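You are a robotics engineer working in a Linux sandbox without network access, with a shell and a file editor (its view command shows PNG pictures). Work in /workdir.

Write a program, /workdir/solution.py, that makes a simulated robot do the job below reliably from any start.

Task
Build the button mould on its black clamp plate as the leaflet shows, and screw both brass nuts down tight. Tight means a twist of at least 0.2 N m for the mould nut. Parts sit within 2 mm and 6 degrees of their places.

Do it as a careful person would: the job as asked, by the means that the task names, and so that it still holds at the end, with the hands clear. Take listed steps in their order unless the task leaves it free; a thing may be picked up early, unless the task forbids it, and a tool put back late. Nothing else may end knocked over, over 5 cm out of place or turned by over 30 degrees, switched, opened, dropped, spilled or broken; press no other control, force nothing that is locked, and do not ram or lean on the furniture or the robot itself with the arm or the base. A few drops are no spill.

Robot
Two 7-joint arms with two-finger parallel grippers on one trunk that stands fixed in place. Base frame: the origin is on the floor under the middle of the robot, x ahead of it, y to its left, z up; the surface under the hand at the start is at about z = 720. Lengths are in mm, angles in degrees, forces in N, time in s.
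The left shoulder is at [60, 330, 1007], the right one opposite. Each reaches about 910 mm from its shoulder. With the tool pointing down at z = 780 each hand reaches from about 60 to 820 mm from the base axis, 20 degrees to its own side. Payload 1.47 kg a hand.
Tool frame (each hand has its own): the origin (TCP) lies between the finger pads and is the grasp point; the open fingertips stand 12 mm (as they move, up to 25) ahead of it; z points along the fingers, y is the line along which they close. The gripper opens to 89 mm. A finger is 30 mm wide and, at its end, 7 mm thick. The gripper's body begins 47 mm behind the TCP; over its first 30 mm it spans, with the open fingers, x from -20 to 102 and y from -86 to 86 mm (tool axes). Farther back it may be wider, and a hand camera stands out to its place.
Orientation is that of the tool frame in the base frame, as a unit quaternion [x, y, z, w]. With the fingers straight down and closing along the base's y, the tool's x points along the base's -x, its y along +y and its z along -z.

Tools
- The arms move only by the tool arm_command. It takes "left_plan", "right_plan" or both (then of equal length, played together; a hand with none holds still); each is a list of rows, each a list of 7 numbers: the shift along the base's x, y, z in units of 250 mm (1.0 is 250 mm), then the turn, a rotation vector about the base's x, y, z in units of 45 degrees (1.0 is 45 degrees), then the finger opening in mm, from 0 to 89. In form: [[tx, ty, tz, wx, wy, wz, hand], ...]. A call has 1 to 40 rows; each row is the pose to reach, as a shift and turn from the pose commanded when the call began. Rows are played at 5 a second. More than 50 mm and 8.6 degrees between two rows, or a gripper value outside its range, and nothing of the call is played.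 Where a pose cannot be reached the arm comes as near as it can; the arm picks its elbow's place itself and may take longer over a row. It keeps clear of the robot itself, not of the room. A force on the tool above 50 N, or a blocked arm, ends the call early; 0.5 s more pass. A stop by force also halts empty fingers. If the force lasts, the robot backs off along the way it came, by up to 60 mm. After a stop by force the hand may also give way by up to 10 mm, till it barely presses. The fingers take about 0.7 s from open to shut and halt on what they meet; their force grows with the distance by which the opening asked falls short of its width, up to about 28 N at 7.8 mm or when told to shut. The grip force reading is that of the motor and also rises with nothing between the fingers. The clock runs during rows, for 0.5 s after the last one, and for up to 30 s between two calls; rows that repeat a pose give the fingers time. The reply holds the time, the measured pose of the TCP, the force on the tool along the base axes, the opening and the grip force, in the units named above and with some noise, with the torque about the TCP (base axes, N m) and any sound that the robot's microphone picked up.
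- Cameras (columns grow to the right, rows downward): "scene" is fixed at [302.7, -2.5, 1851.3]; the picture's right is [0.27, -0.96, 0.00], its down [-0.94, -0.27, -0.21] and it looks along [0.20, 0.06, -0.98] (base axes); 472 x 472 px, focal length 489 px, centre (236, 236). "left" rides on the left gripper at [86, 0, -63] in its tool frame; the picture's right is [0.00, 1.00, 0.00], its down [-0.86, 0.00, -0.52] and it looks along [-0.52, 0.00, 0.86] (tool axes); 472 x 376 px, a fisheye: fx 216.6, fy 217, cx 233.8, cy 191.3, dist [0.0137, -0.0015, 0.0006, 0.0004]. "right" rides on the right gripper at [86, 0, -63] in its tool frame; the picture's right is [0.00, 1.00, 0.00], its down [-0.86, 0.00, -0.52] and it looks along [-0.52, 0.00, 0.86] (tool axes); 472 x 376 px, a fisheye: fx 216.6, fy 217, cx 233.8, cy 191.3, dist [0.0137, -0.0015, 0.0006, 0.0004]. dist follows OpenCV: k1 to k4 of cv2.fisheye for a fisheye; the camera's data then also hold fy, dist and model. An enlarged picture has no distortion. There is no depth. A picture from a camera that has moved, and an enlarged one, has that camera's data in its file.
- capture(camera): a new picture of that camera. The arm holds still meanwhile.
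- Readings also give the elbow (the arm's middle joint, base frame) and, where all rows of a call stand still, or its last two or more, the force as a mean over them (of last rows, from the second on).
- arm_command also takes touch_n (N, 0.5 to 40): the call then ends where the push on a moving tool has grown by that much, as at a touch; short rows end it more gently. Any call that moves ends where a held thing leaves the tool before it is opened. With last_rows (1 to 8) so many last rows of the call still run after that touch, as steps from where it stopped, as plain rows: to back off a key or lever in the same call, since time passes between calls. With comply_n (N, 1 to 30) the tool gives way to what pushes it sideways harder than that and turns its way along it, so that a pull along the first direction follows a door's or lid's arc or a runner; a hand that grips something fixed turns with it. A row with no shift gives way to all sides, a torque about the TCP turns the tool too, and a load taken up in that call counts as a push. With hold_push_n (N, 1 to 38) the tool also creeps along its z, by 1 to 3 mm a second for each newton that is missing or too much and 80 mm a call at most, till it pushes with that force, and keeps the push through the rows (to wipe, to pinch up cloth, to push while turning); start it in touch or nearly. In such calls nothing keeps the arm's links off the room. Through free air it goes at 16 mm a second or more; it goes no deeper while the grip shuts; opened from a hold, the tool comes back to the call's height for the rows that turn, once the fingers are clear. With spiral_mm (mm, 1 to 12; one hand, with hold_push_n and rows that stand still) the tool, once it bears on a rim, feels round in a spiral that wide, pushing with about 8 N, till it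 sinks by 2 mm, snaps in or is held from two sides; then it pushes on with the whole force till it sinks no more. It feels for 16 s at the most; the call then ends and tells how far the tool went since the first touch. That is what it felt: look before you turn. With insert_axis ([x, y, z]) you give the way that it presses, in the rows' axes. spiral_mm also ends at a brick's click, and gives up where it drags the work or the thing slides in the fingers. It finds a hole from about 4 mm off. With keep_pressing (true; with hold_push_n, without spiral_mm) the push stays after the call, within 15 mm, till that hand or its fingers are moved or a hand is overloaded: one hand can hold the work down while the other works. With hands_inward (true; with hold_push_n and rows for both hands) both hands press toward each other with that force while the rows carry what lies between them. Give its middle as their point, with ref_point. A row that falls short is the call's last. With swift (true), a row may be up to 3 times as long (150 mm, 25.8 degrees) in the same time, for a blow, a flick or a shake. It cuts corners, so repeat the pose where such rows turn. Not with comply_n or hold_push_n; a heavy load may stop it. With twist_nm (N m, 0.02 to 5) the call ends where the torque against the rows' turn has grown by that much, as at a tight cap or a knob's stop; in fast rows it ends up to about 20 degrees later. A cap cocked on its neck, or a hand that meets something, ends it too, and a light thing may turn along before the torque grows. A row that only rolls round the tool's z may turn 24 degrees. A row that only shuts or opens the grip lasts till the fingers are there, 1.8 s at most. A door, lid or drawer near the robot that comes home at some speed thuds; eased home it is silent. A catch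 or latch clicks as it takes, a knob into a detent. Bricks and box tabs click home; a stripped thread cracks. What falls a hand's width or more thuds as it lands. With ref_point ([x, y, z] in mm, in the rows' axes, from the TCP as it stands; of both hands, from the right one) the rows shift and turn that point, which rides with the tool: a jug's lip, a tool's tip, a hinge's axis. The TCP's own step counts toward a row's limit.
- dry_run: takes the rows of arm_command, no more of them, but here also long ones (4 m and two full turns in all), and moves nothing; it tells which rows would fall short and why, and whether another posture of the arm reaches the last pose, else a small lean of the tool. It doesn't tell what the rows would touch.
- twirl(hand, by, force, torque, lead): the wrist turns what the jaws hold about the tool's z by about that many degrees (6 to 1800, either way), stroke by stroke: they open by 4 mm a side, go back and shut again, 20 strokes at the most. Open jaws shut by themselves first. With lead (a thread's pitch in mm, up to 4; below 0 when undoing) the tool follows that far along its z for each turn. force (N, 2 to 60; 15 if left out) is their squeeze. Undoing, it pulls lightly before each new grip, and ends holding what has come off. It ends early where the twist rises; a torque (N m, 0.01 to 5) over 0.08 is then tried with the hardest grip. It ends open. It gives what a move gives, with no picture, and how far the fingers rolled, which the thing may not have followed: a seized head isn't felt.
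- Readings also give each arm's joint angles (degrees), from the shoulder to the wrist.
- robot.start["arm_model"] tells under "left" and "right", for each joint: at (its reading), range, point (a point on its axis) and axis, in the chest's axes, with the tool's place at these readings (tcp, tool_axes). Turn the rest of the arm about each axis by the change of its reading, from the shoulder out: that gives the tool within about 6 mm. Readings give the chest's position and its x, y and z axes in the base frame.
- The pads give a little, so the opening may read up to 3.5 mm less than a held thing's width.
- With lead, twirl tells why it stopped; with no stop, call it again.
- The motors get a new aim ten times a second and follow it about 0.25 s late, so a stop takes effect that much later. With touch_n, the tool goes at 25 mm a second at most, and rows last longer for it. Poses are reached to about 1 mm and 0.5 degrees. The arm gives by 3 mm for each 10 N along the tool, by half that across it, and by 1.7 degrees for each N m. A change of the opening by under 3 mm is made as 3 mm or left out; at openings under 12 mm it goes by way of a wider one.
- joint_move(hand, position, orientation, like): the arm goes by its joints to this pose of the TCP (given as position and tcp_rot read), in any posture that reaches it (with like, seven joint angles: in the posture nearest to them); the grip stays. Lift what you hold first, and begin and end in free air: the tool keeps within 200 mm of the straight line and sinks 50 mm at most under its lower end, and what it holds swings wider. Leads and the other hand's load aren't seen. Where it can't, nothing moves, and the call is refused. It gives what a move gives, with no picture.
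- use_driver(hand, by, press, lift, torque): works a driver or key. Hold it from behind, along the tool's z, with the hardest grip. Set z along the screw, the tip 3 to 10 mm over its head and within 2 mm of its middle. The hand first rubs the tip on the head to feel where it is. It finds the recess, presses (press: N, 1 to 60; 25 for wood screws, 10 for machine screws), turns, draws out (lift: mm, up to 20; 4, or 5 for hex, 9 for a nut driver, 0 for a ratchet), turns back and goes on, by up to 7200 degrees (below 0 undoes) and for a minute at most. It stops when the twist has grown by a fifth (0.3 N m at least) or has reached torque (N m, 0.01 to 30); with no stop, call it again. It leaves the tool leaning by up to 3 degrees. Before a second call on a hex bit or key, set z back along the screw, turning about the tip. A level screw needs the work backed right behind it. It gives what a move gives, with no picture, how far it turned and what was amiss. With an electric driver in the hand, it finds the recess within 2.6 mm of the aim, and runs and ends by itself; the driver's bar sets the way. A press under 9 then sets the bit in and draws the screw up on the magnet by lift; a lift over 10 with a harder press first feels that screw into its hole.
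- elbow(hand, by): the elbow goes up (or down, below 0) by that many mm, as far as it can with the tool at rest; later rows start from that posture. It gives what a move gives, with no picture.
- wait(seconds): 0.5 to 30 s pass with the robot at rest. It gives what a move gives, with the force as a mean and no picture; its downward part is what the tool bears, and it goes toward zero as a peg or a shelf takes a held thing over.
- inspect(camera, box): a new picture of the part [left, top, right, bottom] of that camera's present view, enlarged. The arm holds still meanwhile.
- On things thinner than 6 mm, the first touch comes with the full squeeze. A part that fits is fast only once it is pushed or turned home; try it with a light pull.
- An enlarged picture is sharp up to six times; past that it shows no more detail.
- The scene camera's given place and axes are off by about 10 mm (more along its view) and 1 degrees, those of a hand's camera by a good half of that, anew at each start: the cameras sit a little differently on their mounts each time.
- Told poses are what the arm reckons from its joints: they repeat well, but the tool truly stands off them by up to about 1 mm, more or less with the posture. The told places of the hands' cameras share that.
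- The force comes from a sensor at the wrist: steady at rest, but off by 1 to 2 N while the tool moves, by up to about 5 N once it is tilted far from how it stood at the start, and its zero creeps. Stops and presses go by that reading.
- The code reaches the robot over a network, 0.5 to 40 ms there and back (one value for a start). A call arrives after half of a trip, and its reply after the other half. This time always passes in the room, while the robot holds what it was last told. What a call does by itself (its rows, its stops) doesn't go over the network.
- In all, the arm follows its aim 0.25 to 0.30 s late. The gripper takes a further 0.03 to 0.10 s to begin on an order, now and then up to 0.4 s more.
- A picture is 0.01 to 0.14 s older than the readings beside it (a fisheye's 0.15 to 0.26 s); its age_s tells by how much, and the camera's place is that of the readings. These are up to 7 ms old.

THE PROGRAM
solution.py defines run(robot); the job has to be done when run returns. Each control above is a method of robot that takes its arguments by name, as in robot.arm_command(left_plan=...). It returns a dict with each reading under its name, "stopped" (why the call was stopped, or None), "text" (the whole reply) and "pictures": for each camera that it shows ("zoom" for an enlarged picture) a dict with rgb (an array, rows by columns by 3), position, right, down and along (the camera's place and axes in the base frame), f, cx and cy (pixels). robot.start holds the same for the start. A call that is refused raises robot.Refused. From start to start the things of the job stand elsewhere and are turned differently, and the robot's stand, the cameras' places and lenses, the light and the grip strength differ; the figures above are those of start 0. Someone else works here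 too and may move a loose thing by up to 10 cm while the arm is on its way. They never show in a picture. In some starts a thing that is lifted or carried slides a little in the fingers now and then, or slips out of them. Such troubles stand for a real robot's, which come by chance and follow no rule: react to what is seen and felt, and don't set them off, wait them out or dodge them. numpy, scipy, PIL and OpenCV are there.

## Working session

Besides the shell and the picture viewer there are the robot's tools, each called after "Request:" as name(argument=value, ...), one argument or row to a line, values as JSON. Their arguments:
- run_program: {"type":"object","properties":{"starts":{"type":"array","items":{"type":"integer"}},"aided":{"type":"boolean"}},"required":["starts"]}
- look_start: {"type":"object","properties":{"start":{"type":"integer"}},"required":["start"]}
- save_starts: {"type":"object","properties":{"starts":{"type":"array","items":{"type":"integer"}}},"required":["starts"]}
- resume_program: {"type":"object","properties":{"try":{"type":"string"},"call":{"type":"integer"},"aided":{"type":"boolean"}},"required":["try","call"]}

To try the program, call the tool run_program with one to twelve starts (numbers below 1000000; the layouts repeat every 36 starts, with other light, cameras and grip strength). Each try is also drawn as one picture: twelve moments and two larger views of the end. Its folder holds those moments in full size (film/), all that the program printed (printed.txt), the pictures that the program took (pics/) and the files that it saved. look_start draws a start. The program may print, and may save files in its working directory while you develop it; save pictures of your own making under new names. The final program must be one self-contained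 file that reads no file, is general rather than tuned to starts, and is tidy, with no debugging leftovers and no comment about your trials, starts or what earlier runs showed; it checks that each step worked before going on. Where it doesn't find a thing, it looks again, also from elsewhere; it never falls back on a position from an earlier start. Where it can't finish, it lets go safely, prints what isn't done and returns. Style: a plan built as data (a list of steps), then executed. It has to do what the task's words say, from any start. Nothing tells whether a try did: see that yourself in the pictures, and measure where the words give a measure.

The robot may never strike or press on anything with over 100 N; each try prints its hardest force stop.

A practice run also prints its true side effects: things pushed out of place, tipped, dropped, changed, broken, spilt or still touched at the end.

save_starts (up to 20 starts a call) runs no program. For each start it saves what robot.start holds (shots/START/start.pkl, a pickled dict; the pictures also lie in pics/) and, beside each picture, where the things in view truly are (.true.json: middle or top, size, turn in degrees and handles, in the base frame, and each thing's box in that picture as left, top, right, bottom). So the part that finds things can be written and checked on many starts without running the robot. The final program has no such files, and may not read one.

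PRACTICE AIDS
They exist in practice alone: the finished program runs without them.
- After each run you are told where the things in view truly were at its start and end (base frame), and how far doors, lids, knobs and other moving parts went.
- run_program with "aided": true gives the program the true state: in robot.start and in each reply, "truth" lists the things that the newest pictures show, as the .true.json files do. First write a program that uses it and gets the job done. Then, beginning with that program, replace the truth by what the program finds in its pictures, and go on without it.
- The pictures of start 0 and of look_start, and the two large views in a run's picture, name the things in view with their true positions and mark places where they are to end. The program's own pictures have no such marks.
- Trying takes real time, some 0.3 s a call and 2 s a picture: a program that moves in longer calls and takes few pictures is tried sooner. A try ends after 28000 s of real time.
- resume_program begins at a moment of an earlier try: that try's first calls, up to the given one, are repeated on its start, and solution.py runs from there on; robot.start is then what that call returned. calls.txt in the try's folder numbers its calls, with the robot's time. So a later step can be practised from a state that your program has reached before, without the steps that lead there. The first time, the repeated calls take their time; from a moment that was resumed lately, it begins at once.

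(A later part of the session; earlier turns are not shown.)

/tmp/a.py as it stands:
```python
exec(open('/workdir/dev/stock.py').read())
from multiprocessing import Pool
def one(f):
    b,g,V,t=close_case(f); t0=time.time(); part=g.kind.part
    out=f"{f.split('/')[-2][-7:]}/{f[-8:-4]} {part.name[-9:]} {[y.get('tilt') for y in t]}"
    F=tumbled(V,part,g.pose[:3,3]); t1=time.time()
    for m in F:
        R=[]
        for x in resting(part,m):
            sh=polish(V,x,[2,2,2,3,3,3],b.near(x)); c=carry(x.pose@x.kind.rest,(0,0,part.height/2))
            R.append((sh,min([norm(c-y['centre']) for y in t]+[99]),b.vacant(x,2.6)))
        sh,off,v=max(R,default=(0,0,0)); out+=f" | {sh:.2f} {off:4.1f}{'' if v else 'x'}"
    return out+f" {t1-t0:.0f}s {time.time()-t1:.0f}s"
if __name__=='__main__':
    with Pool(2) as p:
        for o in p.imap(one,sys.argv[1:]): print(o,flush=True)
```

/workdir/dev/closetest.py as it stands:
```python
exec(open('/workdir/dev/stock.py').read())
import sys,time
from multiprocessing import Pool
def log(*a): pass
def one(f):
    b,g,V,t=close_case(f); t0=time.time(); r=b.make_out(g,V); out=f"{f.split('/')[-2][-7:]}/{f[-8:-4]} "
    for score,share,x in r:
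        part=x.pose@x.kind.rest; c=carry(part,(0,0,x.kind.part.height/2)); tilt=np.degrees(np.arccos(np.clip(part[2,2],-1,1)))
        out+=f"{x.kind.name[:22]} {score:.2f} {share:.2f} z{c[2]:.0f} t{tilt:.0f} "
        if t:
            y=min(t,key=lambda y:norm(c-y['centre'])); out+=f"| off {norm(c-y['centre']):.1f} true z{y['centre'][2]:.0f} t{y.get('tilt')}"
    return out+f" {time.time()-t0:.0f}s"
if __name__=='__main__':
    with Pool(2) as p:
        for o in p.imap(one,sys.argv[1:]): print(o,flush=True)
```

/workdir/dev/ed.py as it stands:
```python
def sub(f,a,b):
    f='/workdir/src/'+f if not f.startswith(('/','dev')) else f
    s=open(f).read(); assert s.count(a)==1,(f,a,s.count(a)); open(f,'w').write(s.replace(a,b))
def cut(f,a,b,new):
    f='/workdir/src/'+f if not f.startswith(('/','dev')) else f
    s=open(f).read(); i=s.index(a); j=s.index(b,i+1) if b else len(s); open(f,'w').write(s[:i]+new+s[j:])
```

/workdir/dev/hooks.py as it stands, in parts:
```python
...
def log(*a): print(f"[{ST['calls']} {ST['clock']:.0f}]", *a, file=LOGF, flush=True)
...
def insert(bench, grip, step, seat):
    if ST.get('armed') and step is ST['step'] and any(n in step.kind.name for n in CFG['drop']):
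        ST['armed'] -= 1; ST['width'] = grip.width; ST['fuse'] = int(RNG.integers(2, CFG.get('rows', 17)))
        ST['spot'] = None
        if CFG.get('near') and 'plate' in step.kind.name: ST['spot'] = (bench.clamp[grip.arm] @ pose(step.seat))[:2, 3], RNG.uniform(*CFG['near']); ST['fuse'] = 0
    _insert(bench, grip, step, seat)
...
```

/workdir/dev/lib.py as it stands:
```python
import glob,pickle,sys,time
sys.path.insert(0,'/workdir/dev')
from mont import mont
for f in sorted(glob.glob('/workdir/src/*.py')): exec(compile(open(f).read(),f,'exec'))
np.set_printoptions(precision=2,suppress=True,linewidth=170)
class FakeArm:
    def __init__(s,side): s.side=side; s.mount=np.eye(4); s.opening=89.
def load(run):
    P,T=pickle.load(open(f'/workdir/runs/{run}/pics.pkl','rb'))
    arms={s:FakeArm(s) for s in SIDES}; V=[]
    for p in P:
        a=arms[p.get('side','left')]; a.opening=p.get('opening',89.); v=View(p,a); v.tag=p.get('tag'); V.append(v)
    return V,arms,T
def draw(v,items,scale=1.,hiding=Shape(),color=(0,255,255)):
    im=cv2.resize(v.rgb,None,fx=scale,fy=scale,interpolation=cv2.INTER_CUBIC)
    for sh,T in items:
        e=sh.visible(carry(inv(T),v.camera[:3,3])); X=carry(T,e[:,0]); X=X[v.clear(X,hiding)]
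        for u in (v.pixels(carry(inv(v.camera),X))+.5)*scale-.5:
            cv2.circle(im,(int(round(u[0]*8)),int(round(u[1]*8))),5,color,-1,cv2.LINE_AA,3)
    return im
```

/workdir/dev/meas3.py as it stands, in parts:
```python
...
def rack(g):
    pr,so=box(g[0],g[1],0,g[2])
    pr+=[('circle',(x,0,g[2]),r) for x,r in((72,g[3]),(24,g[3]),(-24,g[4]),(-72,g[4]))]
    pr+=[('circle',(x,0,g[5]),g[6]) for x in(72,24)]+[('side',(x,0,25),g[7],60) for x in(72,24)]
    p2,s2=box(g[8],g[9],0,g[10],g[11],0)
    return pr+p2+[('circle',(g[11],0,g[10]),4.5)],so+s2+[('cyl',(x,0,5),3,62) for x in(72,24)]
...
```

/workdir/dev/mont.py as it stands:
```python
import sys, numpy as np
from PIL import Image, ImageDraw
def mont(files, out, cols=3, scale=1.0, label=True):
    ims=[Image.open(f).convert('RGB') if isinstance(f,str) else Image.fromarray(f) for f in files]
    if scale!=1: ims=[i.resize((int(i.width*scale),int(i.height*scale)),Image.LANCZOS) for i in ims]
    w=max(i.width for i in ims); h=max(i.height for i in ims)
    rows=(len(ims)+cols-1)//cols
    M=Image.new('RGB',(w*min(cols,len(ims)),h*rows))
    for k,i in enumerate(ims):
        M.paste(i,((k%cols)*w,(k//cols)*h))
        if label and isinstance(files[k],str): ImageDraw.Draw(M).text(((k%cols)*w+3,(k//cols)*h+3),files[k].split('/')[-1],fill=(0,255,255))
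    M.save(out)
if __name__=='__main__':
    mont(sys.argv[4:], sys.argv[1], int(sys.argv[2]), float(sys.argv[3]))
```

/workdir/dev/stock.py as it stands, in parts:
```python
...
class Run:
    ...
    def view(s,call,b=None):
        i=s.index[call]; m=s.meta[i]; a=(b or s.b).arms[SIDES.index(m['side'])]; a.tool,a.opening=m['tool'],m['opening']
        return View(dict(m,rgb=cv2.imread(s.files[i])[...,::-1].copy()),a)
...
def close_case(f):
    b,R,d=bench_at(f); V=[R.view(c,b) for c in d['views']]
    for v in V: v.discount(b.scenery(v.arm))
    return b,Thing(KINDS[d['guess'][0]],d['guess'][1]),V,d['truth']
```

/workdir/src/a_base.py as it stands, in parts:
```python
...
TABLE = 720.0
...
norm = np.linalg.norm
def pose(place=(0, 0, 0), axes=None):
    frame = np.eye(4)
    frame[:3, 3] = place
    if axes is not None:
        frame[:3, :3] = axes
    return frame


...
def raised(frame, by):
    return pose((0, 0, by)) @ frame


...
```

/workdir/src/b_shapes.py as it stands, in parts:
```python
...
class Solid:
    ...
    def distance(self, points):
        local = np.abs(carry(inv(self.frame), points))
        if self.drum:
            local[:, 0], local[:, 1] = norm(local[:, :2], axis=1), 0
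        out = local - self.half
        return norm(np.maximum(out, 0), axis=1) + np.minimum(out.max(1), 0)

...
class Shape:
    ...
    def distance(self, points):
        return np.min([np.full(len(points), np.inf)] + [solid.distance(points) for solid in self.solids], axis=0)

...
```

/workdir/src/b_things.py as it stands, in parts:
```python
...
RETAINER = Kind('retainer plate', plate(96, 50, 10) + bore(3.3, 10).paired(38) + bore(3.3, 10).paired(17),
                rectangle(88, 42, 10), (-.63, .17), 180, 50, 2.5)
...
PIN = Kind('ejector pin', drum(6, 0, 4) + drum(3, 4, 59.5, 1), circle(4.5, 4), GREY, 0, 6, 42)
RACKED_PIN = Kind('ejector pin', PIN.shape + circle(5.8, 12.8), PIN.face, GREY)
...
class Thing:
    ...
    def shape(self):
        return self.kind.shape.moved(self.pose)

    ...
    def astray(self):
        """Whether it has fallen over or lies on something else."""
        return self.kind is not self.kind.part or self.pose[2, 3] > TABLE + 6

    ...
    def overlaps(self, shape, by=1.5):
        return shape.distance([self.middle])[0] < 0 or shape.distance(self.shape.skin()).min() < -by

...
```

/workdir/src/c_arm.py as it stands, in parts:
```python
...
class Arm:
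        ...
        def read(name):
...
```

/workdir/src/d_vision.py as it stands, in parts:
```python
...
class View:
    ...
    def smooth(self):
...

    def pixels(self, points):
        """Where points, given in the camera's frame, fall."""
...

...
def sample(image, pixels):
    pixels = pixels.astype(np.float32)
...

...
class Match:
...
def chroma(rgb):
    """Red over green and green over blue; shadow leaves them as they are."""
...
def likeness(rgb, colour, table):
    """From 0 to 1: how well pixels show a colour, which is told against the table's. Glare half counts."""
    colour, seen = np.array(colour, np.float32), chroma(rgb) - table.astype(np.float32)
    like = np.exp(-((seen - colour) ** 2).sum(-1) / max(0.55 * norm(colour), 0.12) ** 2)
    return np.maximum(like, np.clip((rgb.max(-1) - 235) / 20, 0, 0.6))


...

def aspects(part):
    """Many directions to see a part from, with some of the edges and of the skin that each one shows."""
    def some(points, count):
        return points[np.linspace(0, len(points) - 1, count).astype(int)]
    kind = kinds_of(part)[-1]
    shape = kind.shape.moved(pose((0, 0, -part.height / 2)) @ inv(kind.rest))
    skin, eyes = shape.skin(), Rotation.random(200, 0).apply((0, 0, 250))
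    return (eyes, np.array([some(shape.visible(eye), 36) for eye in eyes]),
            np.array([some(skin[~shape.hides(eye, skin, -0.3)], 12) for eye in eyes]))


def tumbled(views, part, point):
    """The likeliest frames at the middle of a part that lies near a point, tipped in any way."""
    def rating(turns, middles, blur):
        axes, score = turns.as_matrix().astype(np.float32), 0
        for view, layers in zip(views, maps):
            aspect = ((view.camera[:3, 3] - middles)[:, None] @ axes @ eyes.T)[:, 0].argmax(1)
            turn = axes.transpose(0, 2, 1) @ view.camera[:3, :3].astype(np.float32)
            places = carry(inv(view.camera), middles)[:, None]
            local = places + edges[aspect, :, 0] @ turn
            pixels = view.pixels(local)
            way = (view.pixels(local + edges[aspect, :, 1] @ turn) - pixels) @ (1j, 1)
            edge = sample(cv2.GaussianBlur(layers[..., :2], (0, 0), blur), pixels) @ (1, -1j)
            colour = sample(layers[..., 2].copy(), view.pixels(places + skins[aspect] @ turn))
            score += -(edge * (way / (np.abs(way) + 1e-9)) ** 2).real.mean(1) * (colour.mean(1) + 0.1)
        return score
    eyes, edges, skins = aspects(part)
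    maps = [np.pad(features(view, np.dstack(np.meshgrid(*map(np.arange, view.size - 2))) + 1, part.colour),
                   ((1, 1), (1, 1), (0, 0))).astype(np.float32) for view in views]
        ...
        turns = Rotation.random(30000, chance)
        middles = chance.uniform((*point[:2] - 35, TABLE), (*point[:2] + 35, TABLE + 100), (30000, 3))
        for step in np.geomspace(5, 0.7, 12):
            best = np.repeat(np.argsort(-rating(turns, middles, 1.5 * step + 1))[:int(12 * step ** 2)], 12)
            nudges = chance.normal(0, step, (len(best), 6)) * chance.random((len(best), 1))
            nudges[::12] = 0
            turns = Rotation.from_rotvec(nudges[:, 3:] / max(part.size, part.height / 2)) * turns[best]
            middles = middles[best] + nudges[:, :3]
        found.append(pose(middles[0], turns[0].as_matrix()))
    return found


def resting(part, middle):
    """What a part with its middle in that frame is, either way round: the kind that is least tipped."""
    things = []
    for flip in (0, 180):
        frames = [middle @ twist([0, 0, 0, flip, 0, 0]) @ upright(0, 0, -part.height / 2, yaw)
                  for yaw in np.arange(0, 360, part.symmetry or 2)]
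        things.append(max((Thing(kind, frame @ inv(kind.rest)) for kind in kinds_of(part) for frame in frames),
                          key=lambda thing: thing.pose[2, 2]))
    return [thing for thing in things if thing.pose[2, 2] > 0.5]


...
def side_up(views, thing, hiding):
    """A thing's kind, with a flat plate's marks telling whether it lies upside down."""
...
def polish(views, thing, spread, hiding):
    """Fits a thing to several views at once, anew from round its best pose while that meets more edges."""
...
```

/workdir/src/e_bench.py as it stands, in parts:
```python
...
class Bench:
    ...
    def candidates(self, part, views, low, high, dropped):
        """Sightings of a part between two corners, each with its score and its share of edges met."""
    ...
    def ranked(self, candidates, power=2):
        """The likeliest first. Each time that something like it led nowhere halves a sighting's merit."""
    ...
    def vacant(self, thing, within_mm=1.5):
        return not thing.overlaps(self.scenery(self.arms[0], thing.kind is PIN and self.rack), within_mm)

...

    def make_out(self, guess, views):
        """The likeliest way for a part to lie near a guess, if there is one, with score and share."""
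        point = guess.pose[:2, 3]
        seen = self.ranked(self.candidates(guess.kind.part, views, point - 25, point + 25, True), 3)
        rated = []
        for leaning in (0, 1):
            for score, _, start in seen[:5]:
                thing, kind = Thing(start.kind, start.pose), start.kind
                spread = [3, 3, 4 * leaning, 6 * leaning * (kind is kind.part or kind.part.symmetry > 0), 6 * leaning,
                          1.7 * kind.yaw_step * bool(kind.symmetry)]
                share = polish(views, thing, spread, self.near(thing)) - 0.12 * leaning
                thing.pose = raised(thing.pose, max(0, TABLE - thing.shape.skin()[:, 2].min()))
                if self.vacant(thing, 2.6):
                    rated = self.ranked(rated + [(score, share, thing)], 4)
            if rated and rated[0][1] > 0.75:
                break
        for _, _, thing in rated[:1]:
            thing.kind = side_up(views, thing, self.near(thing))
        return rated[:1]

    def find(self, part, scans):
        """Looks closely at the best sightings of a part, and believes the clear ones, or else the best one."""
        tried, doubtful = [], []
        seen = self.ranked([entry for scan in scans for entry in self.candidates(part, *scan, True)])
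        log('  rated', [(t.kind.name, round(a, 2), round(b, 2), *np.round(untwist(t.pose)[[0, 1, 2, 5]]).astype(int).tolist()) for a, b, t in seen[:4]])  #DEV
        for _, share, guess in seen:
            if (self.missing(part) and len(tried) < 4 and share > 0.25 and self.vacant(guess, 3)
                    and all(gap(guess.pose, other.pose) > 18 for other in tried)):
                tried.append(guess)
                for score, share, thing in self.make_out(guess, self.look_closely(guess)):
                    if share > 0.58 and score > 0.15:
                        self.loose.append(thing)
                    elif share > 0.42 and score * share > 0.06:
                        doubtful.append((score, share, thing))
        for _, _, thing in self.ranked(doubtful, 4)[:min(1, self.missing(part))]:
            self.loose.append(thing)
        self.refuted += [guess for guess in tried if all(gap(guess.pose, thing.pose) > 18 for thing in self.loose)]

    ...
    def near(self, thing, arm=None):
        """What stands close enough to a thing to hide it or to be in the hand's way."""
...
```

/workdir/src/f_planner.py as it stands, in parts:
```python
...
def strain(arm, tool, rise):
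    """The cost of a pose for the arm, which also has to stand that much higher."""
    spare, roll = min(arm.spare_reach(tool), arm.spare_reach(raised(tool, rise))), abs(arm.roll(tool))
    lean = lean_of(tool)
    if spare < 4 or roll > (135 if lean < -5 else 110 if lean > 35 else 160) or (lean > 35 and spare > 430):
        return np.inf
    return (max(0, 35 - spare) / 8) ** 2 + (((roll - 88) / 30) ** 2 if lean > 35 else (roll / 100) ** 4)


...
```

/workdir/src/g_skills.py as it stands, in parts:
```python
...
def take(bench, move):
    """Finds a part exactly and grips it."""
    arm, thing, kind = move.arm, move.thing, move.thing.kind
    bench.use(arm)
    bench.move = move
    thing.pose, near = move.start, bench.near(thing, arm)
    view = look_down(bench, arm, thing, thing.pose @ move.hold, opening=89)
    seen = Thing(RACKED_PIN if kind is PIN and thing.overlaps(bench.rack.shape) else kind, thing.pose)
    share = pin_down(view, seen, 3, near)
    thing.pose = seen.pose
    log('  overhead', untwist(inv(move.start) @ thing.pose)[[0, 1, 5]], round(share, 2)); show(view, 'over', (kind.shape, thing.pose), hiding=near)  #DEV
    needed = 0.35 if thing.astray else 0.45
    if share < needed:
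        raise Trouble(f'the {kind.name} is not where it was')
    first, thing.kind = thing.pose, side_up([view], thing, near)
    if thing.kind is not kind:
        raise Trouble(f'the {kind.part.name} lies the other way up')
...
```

```bash
cd /workdir; python - <<'E'
import sys; sys.path.insert(0,'/workdir/dev')
from ed import *
sub('d_vision.py',"""(colour.mean(1) + 0.1)
        return score
""","""(colour.mean(1) + 0.1)
        lowest = middles[:, 2] + (axes[:, 2] @ skins[::10].reshape(-1, 3).T).min(1)
        return score - np.maximum(TABLE - lowest, 0) / 30
""")
E
sed -i 's/F=tumbled(V,part,g.pose\[:3,3\]); t1=time.time()/F=tumbled(V,part,g.pose[:3,3]); t1=time.time(); mont([draw1(V[1],resting(part,m)[0]) for m in F],"\/tmp\/t_"+f[-8:-4]+".png",4,0.6)/' /tmp/a.py
sed -i 's/^def one(f):/def draw1(v,x):\n    im=v.rgb.copy(); X=x.shape.visible(v.camera[:3,3])[:,0]\n    for p in v.pixels(carry(inv(v.camera),X)): cv2.circle(im,(int(p[0]),int(p[1])),1,(0,255,255),-1)\n    return im\ndef one(f):/' /tmp/a.py
OMP_NUM_THREADS=1 OPENBLAS_NUM_THREADS=1 python /tmp/a.py runs/034_start38/close_{0290,0296,0302,0384,0391,0397}.pkl; python dev/mont.py /tmp/m.png 1 1 /tmp/t_0290.png /tmp/t_0384.png /tmp/t_0391.png
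```

```text
start38/0290 ner plate [59] | 0.56 16.8x | 0.57 23.8x | 0.58 18.8x | 0.54 50.5 5s 12s
start38/0296 ner plate [59] | 0.59 11.1x | 0.47 25.4x | 0.60 25.6x | 0.57 17.9x 6s 13s
start38/0302 ner plate [59] | 0.64  3.1x | 0.52 17.3x | 0.56 20.1x | 0.53 22.5x 5s 15s
start38/0384 ner plate [59] | 0.55 21.7x | 0.54  9.0x | 0.53  8.7x | 0.55 30.1x 5s 12s
start38/0391 ner plate [59] | 0.55 25.6x | 0.59  6.8x | 0.45 26.3x | 0.62 21.1x 4s 13s
start38/0397 ner plate [59] | 0.85  0.7 | 0.30 26.0x | 0.52 32.8x | 0.55  9.0x 4s 16s
```

View /tmp/m.png

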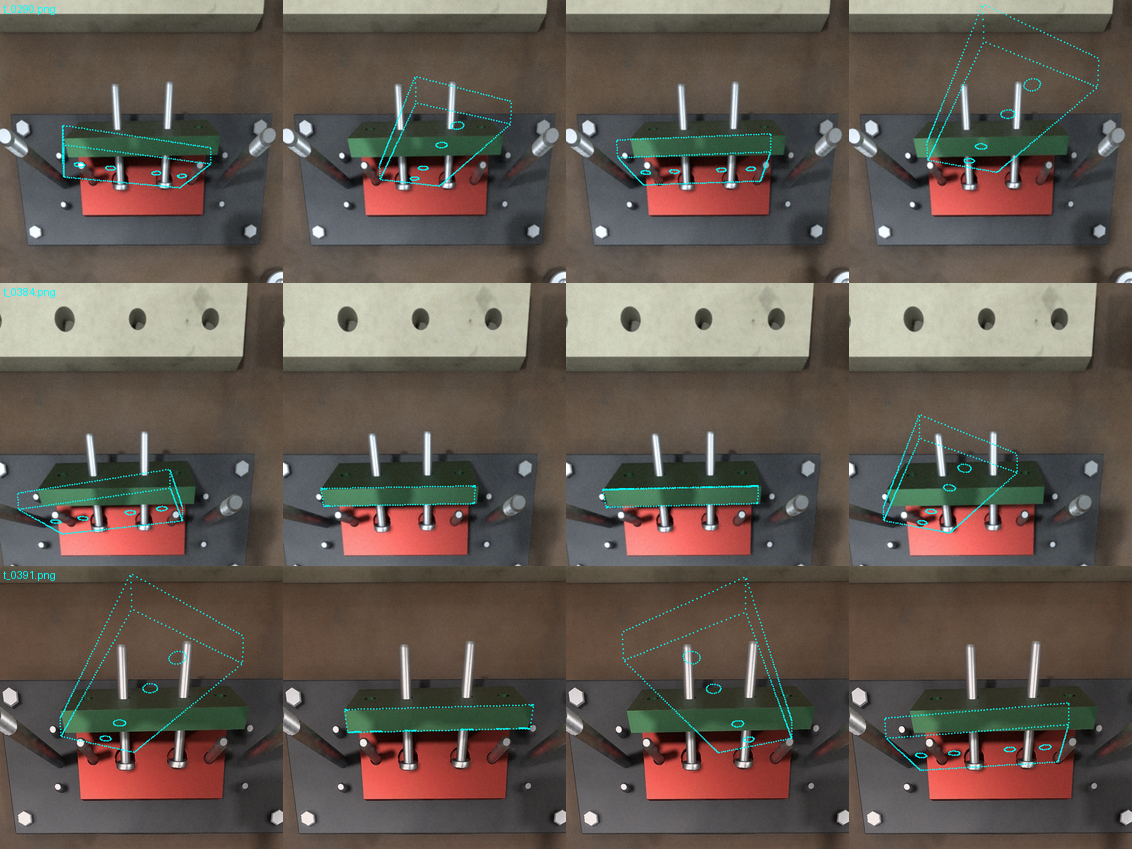

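```bash
cd /workdir; python - <<'E'
import sys; sys.path.insert(0,'/workdir/dev')
from ed import *
sub('d_vision.py',"""            score += -(edge * (way / (np.abs(way) + 1e-9)) ** 2).real.mean(1) * (colour.mean(1) + 0.1)
""","""            met = -(edge * (way / (np.abs(way) + 1e-9)) ** 2).real.mean(1)
            score += np.log(np.maximum(met, 0) + 0.03) + 1.5 * np.log(colour.mean(1) + 0.02)
""")
sub('d_vision.py',"np.maximum(TABLE - lowest, 0) / 30","np.maximum(TABLE - lowest, 0) / 2")
sub('d_vision.py',"-0.3)], 12)","-0.3)], 23)")
E
OMP_NUM_THREADS=1 OPENBLAS_NUM_THREADS=1 python /tmp/a.py runs/034_start38/close_{0290,0296,0302,0384,0391,0397}.pkl runs/036_start48/close_{0126,0251,0257}.pkl runs/035_start40/close_0139.pkl
```

```text
start38/0290 ner plate [59] | 0.57 21.8x | 0.60 19.1x | 0.55 27.7x | 0.66  5.1x 5s 13s
start38/0296 ner plate [59] | 0.55 26.7x | 0.47 20.7x | 0.49  9.3x | 0.64  7.3x 6s 11s
start38/0302 ner plate [59] | 0.88  0.6 | 0.58 51.2 | 0.50 27.3x | 0.56 47.0 6s 13s
start38/0384 ner plate [59] | 0.53  8.6x | 0.53  8.6x | 0.53  8.6x | 0.53  8.9x 6s 9s
start38/0391 ner plate [59] | 0.53 52.9 | 0.24 17.2x | 0.54 27.6 | 0.56  5.7x 5s 15s
start38/0397 ner plate [59] | 0.48 52.3 | 0.32 19.1x | 0.53 10.9x | 0.55  9.0x 6s 13s
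start48/0126 ector pin [39, 0] | 0.92  1.0 | 0.92  1.0 | 0.93  1.0 | 0.92  1.0 4s 8s
start48/0251 ector pin [39, 0] | 0.84  1.6 | 0.84  1.4 | 0.84  1.4 | 0.84  1.0 4s 6s
start48/0257 ector pin [39, 0] | 0.91  0.7 | 0.90  0.8 | 0.89  0.8 | 0.88  0.8 4s 6s
start40/0139 ector pin [0, 96] | 0.78  1.3 | 0.81  1.0 | 0.79  1.0 | 0.58  7.1 4s 11s
```

```bash
cd /workdir; cat > /tmp/b.py <<'E'
exec(open('/workdir/dev/stock.py').read())
b,g,V,t=close_case('/workdir/runs/034_start38/close_0384.pkl')
ims=[]
for v in V:
    L=likeness(v.smooth(),RETAINER.colour,v.arm.table_chroma); ims+= [v.rgb,np.dstack([L*255]*3).astype(np.uint8)]
mont(ims,'/tmp/m.png',6,0.45)
v=V[1]
for p in [(240,280),(240,310),(120,290),(350,290)]: print(v.rgb[p[1],p[0]], chroma(v.smooth()[p[1],p[0]])-v.arm.table_chroma)
E
python /tmp/b.py
```

```text
[242 252 255] [-0.16 -0.15]
[238 248 255] [-0.16 -0.16]
[74 81 84] [-0.2  -0.18]
[58 64 68] [-0.21 -0.19]
```

View /tmp/m.png

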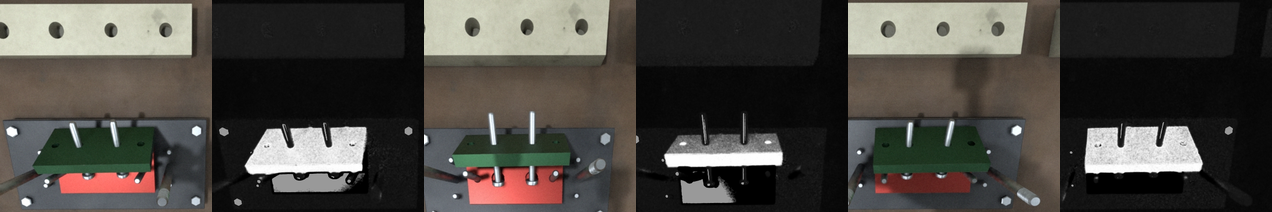

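```bash
cd /workdir; python - <<'E'
import sys; sys.path.insert(0,'/workdir/dev')
from ed import *
sub('d_vision.py',"""    return np.maximum(like, np.clip((rgb.max(-1) - 235) / 20, 0, 0.6))
""","""    brightest = rgb[..., np.cumsum([0, *(colour + table)]).argmin()]
    return np.maximum(like, np.clip((brightest - 235) / 20, 0, 0.6))
""")
E
OMP_NUM_THREADS=1 OPENBLAS_NUM_THREADS=1 python /tmp/a.py runs/034_start38/close_{0290,0296,0302,0384,0391,0397}.pkl;  python dev/mont.py /tmp/m.png 1 1 /tmp/t_0290.png /tmp/t_0384.png /tmp/t_0391.png
```

```text
start38/0290 ner plate [59] | 0.54 26.7x | 0.67  5.1x | 0.56  6.1x | 0.56  6.1x 5s 10s
start38/0296 ner plate [59] | 0.56 24.8x | 0.42 35.9x | 0.26 42.6 | 0.48  9.4x 5s 11s
start38/0302 ner plate [59] | 0.51 23.6x | 0.51 23.8x | 0.88  0.6 | 0.54 22.1x 5s 12s
start38/0384 ner plate [59] | 0.54  8.6x | 0.53  8.9x | 0.53  9.3x | 0.85  0.5 4s 12s
start38/0391 ner plate [59] | 0.73 17.9x | 0.72 17.9x | 0.23 23.2x | 0.68  9.7x 5s 22s
start38/0397 ner plate [59] | 0.43  3.9 | 0.52 45.2 | 0.37  5.0 | 0.43 20.1 4s 20s
```

```bash
cd /workdir; cat > /tmp/c.py <<'E'
exec(open('/workdir/dev/stock.py').read())
from multiprocessing import Pool
import os
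src=open('/workdir/src/d_vision.py').read(); src=src[src.index('def aspects'):src.index('def resting')]
src=src.replace("found.append(pose(middles[0], turns[0].as_matrix()))","found.append((rating(turns[:1],middles[:1],2)[0],pose(middles[0], turns[0].as_matrix())))")
for a,c in eval(os.environ.get('SUB','[]')): assert a in src,a; src=src.replace(a,c)
exec(src)
def one(f):
    b,g,V,t=close_case(f); t0=time.time(); part=g.kind.part
    out=f"{f[-8:-4]} guess off {min(np.abs(g.pose[:2,3]-y['centre'][:2]).max() for y in t):.0f}"
    for s,m in tumbled(V,part,g.pose[:3,3]):
        out+=f" | {s:.1f} {min([norm(m[:3,3]-y['centre']) for y in t]):4.1f}"
    return out+f" {time.time()-t0:.0f}s"
if __name__=='__main__':
    with Pool(2) as p:
        for o in p.imap(one,sys.argv[1:]): print(o,flush=True)
E
export OMP_NUM_THREADS=1 OPENBLAS_NUM_THREADS=1; C="runs/034_start38/close_0290.pkl runs/034_start38/close_0296.pkl runs/034_start38/close_0302.pkl runs/034_start38/close_0384.pkl runs/034_start38/close_0391.pkl runs/034_start38/close_0397.pkl"; python /tmp/c.py $C; echo; SUB='[("np.geomspace(5, 0.7, 12)","np.geomspace(7, 0.7, 24)"),("1.5 * np.log(colour","3 * np.log(colour")]' python /tmp/c.py $C
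```

```text
0290 guess off 12 | -4.3  5.4 | -5.6  6.0 | -4.4  5.6 | -5.7 20.1 5s
0296 guess off 20 | -5.5 56.0 | -4.9 10.1 | -5.6 12.8 | -5.7 31.5 5s
0302 guess off 32 | -6.3 17.5 | -5.4  7.8 | -4.6  2.4 | -4.4  3.1 5s
0384 guess off 18 | -5.5 18.7 | -4.8 10.2 | -4.5  0.3 | -4.3  1.1 5s
0391 guess off 7 | -4.9  6.2 | -4.7  6.7 | -5.4  7.6 | -5.2  6.0 5s
0397 guess off 39 | -6.3 41.2 | -6.0  8.0 | -6.0  0.7 | -6.2 15.9 5s

0290 guess off 12 | -4.9  5.6 | -4.9  5.4 | -5.1  6.1 | -6.6 43.8 7s
0296 guess off 20 | -6.2 32.5 | -5.7 11.3 | -5.9 26.8 | -5.7 19.1 8s
0302 guess off 32 | -5.7  3.2 | -5.4  2.8 | -4.9  3.1 | -5.4  2.9 8s
0384 guess off 18 | -5.7  9.0 | -5.4 10.7 | -5.4  9.5 | -5.5  8.7 8s
0391 guess off 7 | -5.2  6.1 | -5.2  6.1 | -5.3  6.4 | -5.7  6.4 7s
0397 guess off 39 | -7.1 35.8 | -7.1 22.2 | -6.7 21.3 | -6.9 17.3 7s
```

```bash
cd /workdir; python - <<'E'
import sys; sys.path.insert(0,'/workdir/dev')
from ed import *
sub('d_vision.py',"""            colour = sample(layers[..., 2].copy(), view.pixels(places + skins[aspect] @ turn))
""","""            spots = view.pixels(places + skins[aspect] @ turn)
            colour = sample(layers[..., 2].copy(), spots)
            spots -= spots.mean(1, keepdims=True)
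            score += 0.5 * np.log(np.linalg.det(spots.transpose(0, 2, 1) @ spots) + 1)
""")
E
export OMP_NUM_THREADS=1 OPENBLAS_NUM_THREADS=1; C="runs/034_start38/close_0290.pkl runs/034_start38/close_0296.pkl runs/034_start38/close_0302.pkl runs/034_start38/close_0384.pkl runs/034_start38/close_0391.pkl runs/034_start38/close_0397.pkl runs/036_start48/close_0126.pkl runs/035_start40/close_0139.pkl"; SUB='[("1.5 * np.log(colour","2.5 * np.log(colour")]' python /tmp/c.py $C; echo; SUB='[("np.geomspace(5, 0.7, 12)","np.geomspace(6, 0.7, 20)"),("1.5 * np.log(colour","4 * np.log(colour"),("0.5 * np.log(np.lin","1 * np.log(np.lin")]' python /tmp/c.py $C
```

```text
0290 guess off 12 | 24.5 53.4 | 25.6 65.0 | 25.7 60.3 | 24.2 48.4 5s
0296 guess off 20 | 24.8 10.4 | 24.6  9.3 | 24.9 69.6 | 24.3 65.6 5s
0302 guess off 32 | 25.7 53.2 | 25.2 66.6 | 25.0 47.3 | 24.5 29.6 5s
0384 guess off 18 | 25.7  4.5 | 25.0  3.4 | 24.7 41.5 | 25.1  4.8 5s
0391 guess off 7 | 26.2 65.9 | 26.0 55.4 | 25.6 57.9 | 26.9 43.3 5s
0397 guess off 39 | 25.1 52.6 | 25.1 15.0 | 25.0  9.1 | 24.9 52.2 5s
0126 guess off 13 | 23.4  1.1 | 23.1  1.3 | 22.8  1.5 | 23.5  1.0 5s
0139 guess off 19 | 23.9  2.8 | 24.2  2.1 | 23.3  9.3 | 23.3 14.7 5s

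0290 guess off 12 | 58.8 61.2 | 59.3 67.6 | 59.7 80.2 | 59.3 67.3 7s
0296 guess off 20 | 59.5 64.3 | 58.8 71.2 | 59.9 65.4 | 60.7 58.3 7s
0302 guess off 32 | 62.4 83.4 | 59.0 68.9 | 59.5 36.8 | 59.5 33.9 7s
0384 guess off 18 | 59.2 58.2 | 58.8 77.8 | 58.4 64.9 | 59.2 57.2 7s
0391 guess off 7 | 61.6 51.8 | 61.9 75.5 | 61.6 76.8 | 61.0 76.0 8s
0397 guess off 39 | 59.1 46.1 | 58.6 67.6 | 58.0 70.3 | 58.6 64.9 8s
0126 guess off 13 | 51.7  3.1 | 51.7  3.9 | 51.7  1.1 | 51.6  2.5 8s
0139 guess off 19 | 53.1 10.1 | 54.2 18.3 | 53.4 78.5 | 53.4 78.4 7s
```

```bash
cd /workdir; python - <<'E'
import sys; sys.path.insert(0,'/workdir/dev')
from ed import *
sub('d_vision.py',"""            spots = view.pixels(places + skins[aspect] @ turn)
            colour = sample(layers[..., 2].copy(), spots)
            spots -= spots.mean(1, keepdims=True)
            score += 0.5 * np.log(np.linalg.det(spots.transpose(0, 2, 1) @ spots) + 1)
""","""            colour = sample(layers[..., 2].copy(), view.pixels(places + skins[aspect] @ turn))
""")
sub('d_vision.py',"1.5 * np.log(colour","2 * np.log(colour")
E
sed -i 's/\[2,2,2,3,3,3\]/[3,3,3,8,8,8]/' /tmp/a.py
export OMP_NUM_THREADS=1 OPENBLAS_NUM_THREADS=1; python /tmp/a.py runs/034_start38/close_{0290,0296,0302,0384,0391,0397}.pkl runs/036_start48/close_{0126,0251}.pkl
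```

```text
start38/0290 ner plate [59] | 0.60  8.3x | 0.56  6.1x | 0.83  0.4 | 0.63  6.6x 5s 20s
start38/0296 ner plate [59] | 0.54 22.7x | 0.59 22.9x | 0.86  0.4 | 0.62  5.6x 5s 17s
start38/0302 ner plate [59] | 0.88  0.6 | 0.64  3.1x | 0.31 38.3 | 0.60 48.0 5s 16s
start38/0384 ner plate [59] | 0.54  9.0x | 0.54  9.0x | 0.54  8.7x | 0.51  9.2x 5s 9s
start38/0391 ner plate [59] | 0.55  5.7x | 0.57  5.6x | 0.58  6.8x | 0.21 14.9 5s 16s
start38/0397 ner plate [59] | 0.42 50.2 | 0.85  0.7 | 0.31 23.2x | 0.35 20.8x 5s 10s
start48/0126 ector pin [39, 0] | 0.93  1.0 | 0.93  1.0 | 0.93  1.0 | 0.93  1.0 6s 10s
start48/0251 ector pin [39, 0] | 0.83  1.3 | 0.84  1.6 | 0.83  1.4 | 0.84  1.6 5s 7s
```

```bash
cd /workdir; python - <<'E'
import sys; sys.path.insert(0,'/workdir/dev')
from ed import *
cut('e_bench.py','    def make_out(','    def find(self','''    def make_out(self, guess, views):
        """The likeliest way for a part to lie near a guess, if there is one, with score and share.
        The more freely a pose is fitted, the more edges it has to meet."""
        def consider(score, start, spread, handicap):
            thing = Thing(start.kind, start.pose)
            share = polish(views, thing, spread, self.near(thing)) - handicap
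            thing.pose = raised(thing.pose, max(0, TABLE - thing.shape.skin()[:, 2].min()))
            skin = thing.shape.skin()
            if self.vacant(thing, 2.6) and min(skin[:, 2].min() - TABLE, self.near(thing).distance(skin).min()) < 4:
                rated[:] = self.ranked(rated + [(score, share, thing)], 4)[:1]
        part, point, rated = guess.kind.part, guess.pose[:2, 3], []
        seen = self.ranked(self.candidates(part, views, point - 25, point + 25, True), 3)[:5]
        for leaning in (0, 1):
            for score, _, start in seen:
                kind = start.kind
                consider(score, start, [3, 3, 4 * leaning, 6 * leaning * (kind is part or part.symmetry > 0),
                                        6 * leaning, 1.7 * kind.yaw_step * bool(kind.symmetry)], 0.12 * leaning)
            if rated and rated[0][1] > 0.75:
                break
        if not rated or rated[0][1] < 0.62:
            for middle in tumbled(views, part, point):
                for start in resting(part, middle):
                    if self.vacant(start, 6):
                        consider(0.3, start, [3, 3, 3, 8, 8, 8], 0.18)
        for _, _, thing in rated:
            thing.kind = side_up(views, thing, self.near(thing))
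        return rated

''')
sub('e_bench.py',"thing.kind is PIN and self.rack), within_mm)","thing.kind.part is PIN and self.rack), within_mm)")
sub('b_things.py',"""        \"\"\"Whether it has fallen over or lies on something else.\"\"\"
        return self.kind is not self.kind.part or self.pose[2, 3] > TABLE + 6""","""        \"\"\"Whether it has fallen over, leans or lies on something else.\"\"\"
        return self.kind is not self.kind.part or self.pose[2, 2] < 0.98 or self.pose[2, 3] > TABLE + 6""")
sub('g_skills.py',"    seen = Thing(RACKED_PIN if kind is PIN and thing.overlaps(bench.rack.shape) else kind, thing.pose)\n","    racked = kind is PIN and not thing.astray and thing.overlaps(bench.rack.shape)\n    seen = Thing(RACKED_PIN if racked else kind, thing.pose)\n")
sub('f_planner.py',"    return (max(0, 35 - spare) / 8) ** 2 + (((roll","    return (max(0, 35 - spare) / 8) ** 2 + 30 * tool[2, 1] ** 2 + (((roll")
E
export OMP_NUM_THREADS=1 OPENBLAS_NUM_THREADS=1; python dev/closetest.py runs/036_start48/close_0{1,2,3}*.pkl runs/036_start42/close*.pkl runs/036_start47/close*.pkl | cut -c1-110; grep -B22 -A3 "does not go in" runs/036_start42/log.txt | cut -c1-170
```

```text
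start48/0126 ejector pin 0.30 0.75 z753 t39 | off 1.0 true z752 t39 25s
start48/0132 ejector pin 0.41 0.16 z767 t0  19s
start48/0138 fallen ejector pin 0.17 0.19 z739 t93  23s
start48/0144 ejector pin 0.16 0.20 z764 t0  24s
start48/0192 fallen ejector pin 0.12 0.25 z743 t93  15s
start48/0201 ejector pin 0.18 0.24 z764 t0  17s
start48/0208  12s
start48/0214 fallen ejector pin 0.11 0.32 z725 t93  18s
start48/0238 ejector pin 0.60 0.99 z754 t0 | off 0.5 true z754 t0 3s
start48/0244 fallen ejector pin 0.30 0.40 z734 t87 | off 30.8 true z754 t0 21s
start48/0251 ejector pin 0.30 0.66 z751 t41 | off 1.6 true z752 t39 24s
start48/0257 ejector pin 0.30 0.72 z752 t41 | off 0.8 true z752 t39 32s
start48/0305 fallen ejector pin 0.13 0.22 z743 t93  13s
start48/0311 ejector pin 0.17 0.29 z764 t0  17s
start48/0317 ejector pin 0.38 0.14 z767 t0  18s
start48/0324 ejector pin 0.40 0.22 z764 t0  17s
start42/0127 fallen ejector pin 0.34 0.62 z725 t93 | off 1.2 true z725 t93 18s
start42/0198 fallen ejector pin 0.37 0.57 z725 t93 | off 1.1 true z725 t93 17s
start42/0207 fallen ejector pin 0.08 0.13 z743 t93  12s
start42/0214 ejector pin 0.17 0.18 z773 t0  22s
start42/0220 fallen ejector pin 0.13 0.13 z739 t93  21s
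start42/0300 ejector pin 0.38 0.95 z774 t0 | off 0.4 true z774 t0 5s
start42/0331 fallen ejector pin 0.31 0.81 z748 t94 | off 0.3 true z748 t94 6s
start42/0348 fallen ejector pin 0.34 0.79 z749 t93 | off 1.2 true z748 t94 6s
start42/0366 fallen ejector pin 0.35 0.80 z749 t93 | off 1.1 true z748 t94 5s
start42/0384 fallen ejector pin 0.39 0.81 z749 t93 | off 0.9 true z748 t93 5s
start42/0412 fallen ejector pin 0.32 0.56 z725 t93 | off 1.8 true z725 t93 16s
start42/0418 fallen ejector pin 0.30 0.58 z725 t93 | off 1.2 true z725 t93 21s
start42/0506 ejector pin 0.52 0.95 z750 t0 | off 0.3 true z750 t0 1s
start42/0535 ejector pin 0.49 0.95 z750 t0 | off 0.3 true z750 t0 1s
start47/0126 ejector pin 0.60 0.97 z754 t0 | off 0.3 true z754 t0 4s
start47/0154 fallen ejector pin 0.17 0.64 z736 t69 | off 1.1 true z736 t69 10s
start47/0249 ejector pin 0.60 0.91 z754 t0 | off 0.4 true z754 t0 3s
start47/0281 ejector pin 0.24 0.94 z774 t0 | off 0.4 true z774 t0 4s
[451 898]   shut 5.9 [ 0.42  0.88 -0.67 -0.04  0.11 -0.01] [ 0.1  0.5 -0.6] [-0.05  0.05  0.01]
[452 898]   noted [-0.27 -0.96 -0.   -0.   -0.    0.  ]  5.9 truth [ 0.58  0.75 -0.04] tilt 0
[455 903]   mould [ 1.39 -0.08 -0.2 ] 0.89 at point [0.02 1.39]
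[458 910]   in hand [-0.02  0.03 -0.02 -0.    0.02  0.01] (0, 0, 0, 0.97) 5.9 truth [0.9  0.14 0.09] tilt 0
[460 913]     down [ 0.8  -0.04 -0.02] [-1.2  0.   3.4] [-0.08  0.11  0.02]
[461 913]   SLID [ 2.3   0.11  4.13 -0.   -1.97  0.03] (-4, 0, 0, 0.96) 5.9 truth [-0.34 -0.03 -3.83] tilt 0
[461 913]     lowered [ 2.82 -0.48  4.11  0.   -1.96  0.07]
[464 916]   mould [ 1.17  0.06 -0.07] 0.89 at point [-0.08  1.17]
[467 923]   in hand [-0.07 -0.04 -0.21 -0.    0.05 -0.01] (0, 0, 0, 0.97) 5.9 truth [-0.36  0.12 -3.61] tilt 2
[469 926]     down [1.23 0.55 7.67] [ 0.2  0.8 -0.3] [-0.03  0.05  0.01]
[470 928]     bear_down [2.13 1.55 7.27] [-0.5  1.4  8.2] [-0.01  0.07  0.01]
[471 930]     down [4.13 3.85 1.97] [ 0.7  2.8 13.5] [0.03 0.   0.01]
[472 930]   SLID [-0.41  0.08 -2.01  0.    0.33  0.02] (4, 0, 0, 0.79) 5.9 truth [-2.46  0.27  3.22] tilt 11
[472 930]     lowered [ 6.34 -0.67  0.06 -0.48 -0.64  0.04]
[473 931]     MISS [-0.17  0.13  8.94 -0.06 -0.08 -0.01] [ 0.2  0.3 -1.1]
[476 934]   mould [ 0.82  0.27 -0.02] 0.88 at point [-0.28  0.82]
[479 941]   SLID [-6.6  -0.14  1.39  0.    5.81 -0.04] (0, -7, 0, 0.85) 5.9 truth [ 2.22 -0.31  1.75] tilt 7
[481 945]     down [0.38 0.07 2.11] [0.1 0.5 0. ] [0.02 0.01 0.02]
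[482 946]     bear_down [1.98 1.17 1.91] [-1.5 -0.6  8.8] [0.01 0.07 0.02]
[483 948]     down [3.38 2.47 1.61] [-1.9 -0.3 13.9] [0.06 0.05 0.02]
[484 948]   SLID [-0.3   0.18 -4.95 -0.    0.2   0.03] (4, 0, 0, 0.85) 5.9 truth [1.26 0.02 7.49] tilt 4
[484 948]     lowered [ 4.88 -0.78 -3.26 -0.26 -0.68  0.14]
[484 948] TROUBLE the ejector pin does not go in
[485 950]     MISS [-0.08  0.21  7.63  0.15 -0.06  0.11] [ 0.1  0.4 -1. ]
[493 965]   check 0 [ 0.35 -0.38  0.09 -0.12  0.17  0.  ] 0.95
[493 965] REVIEW ejector pin True True
```

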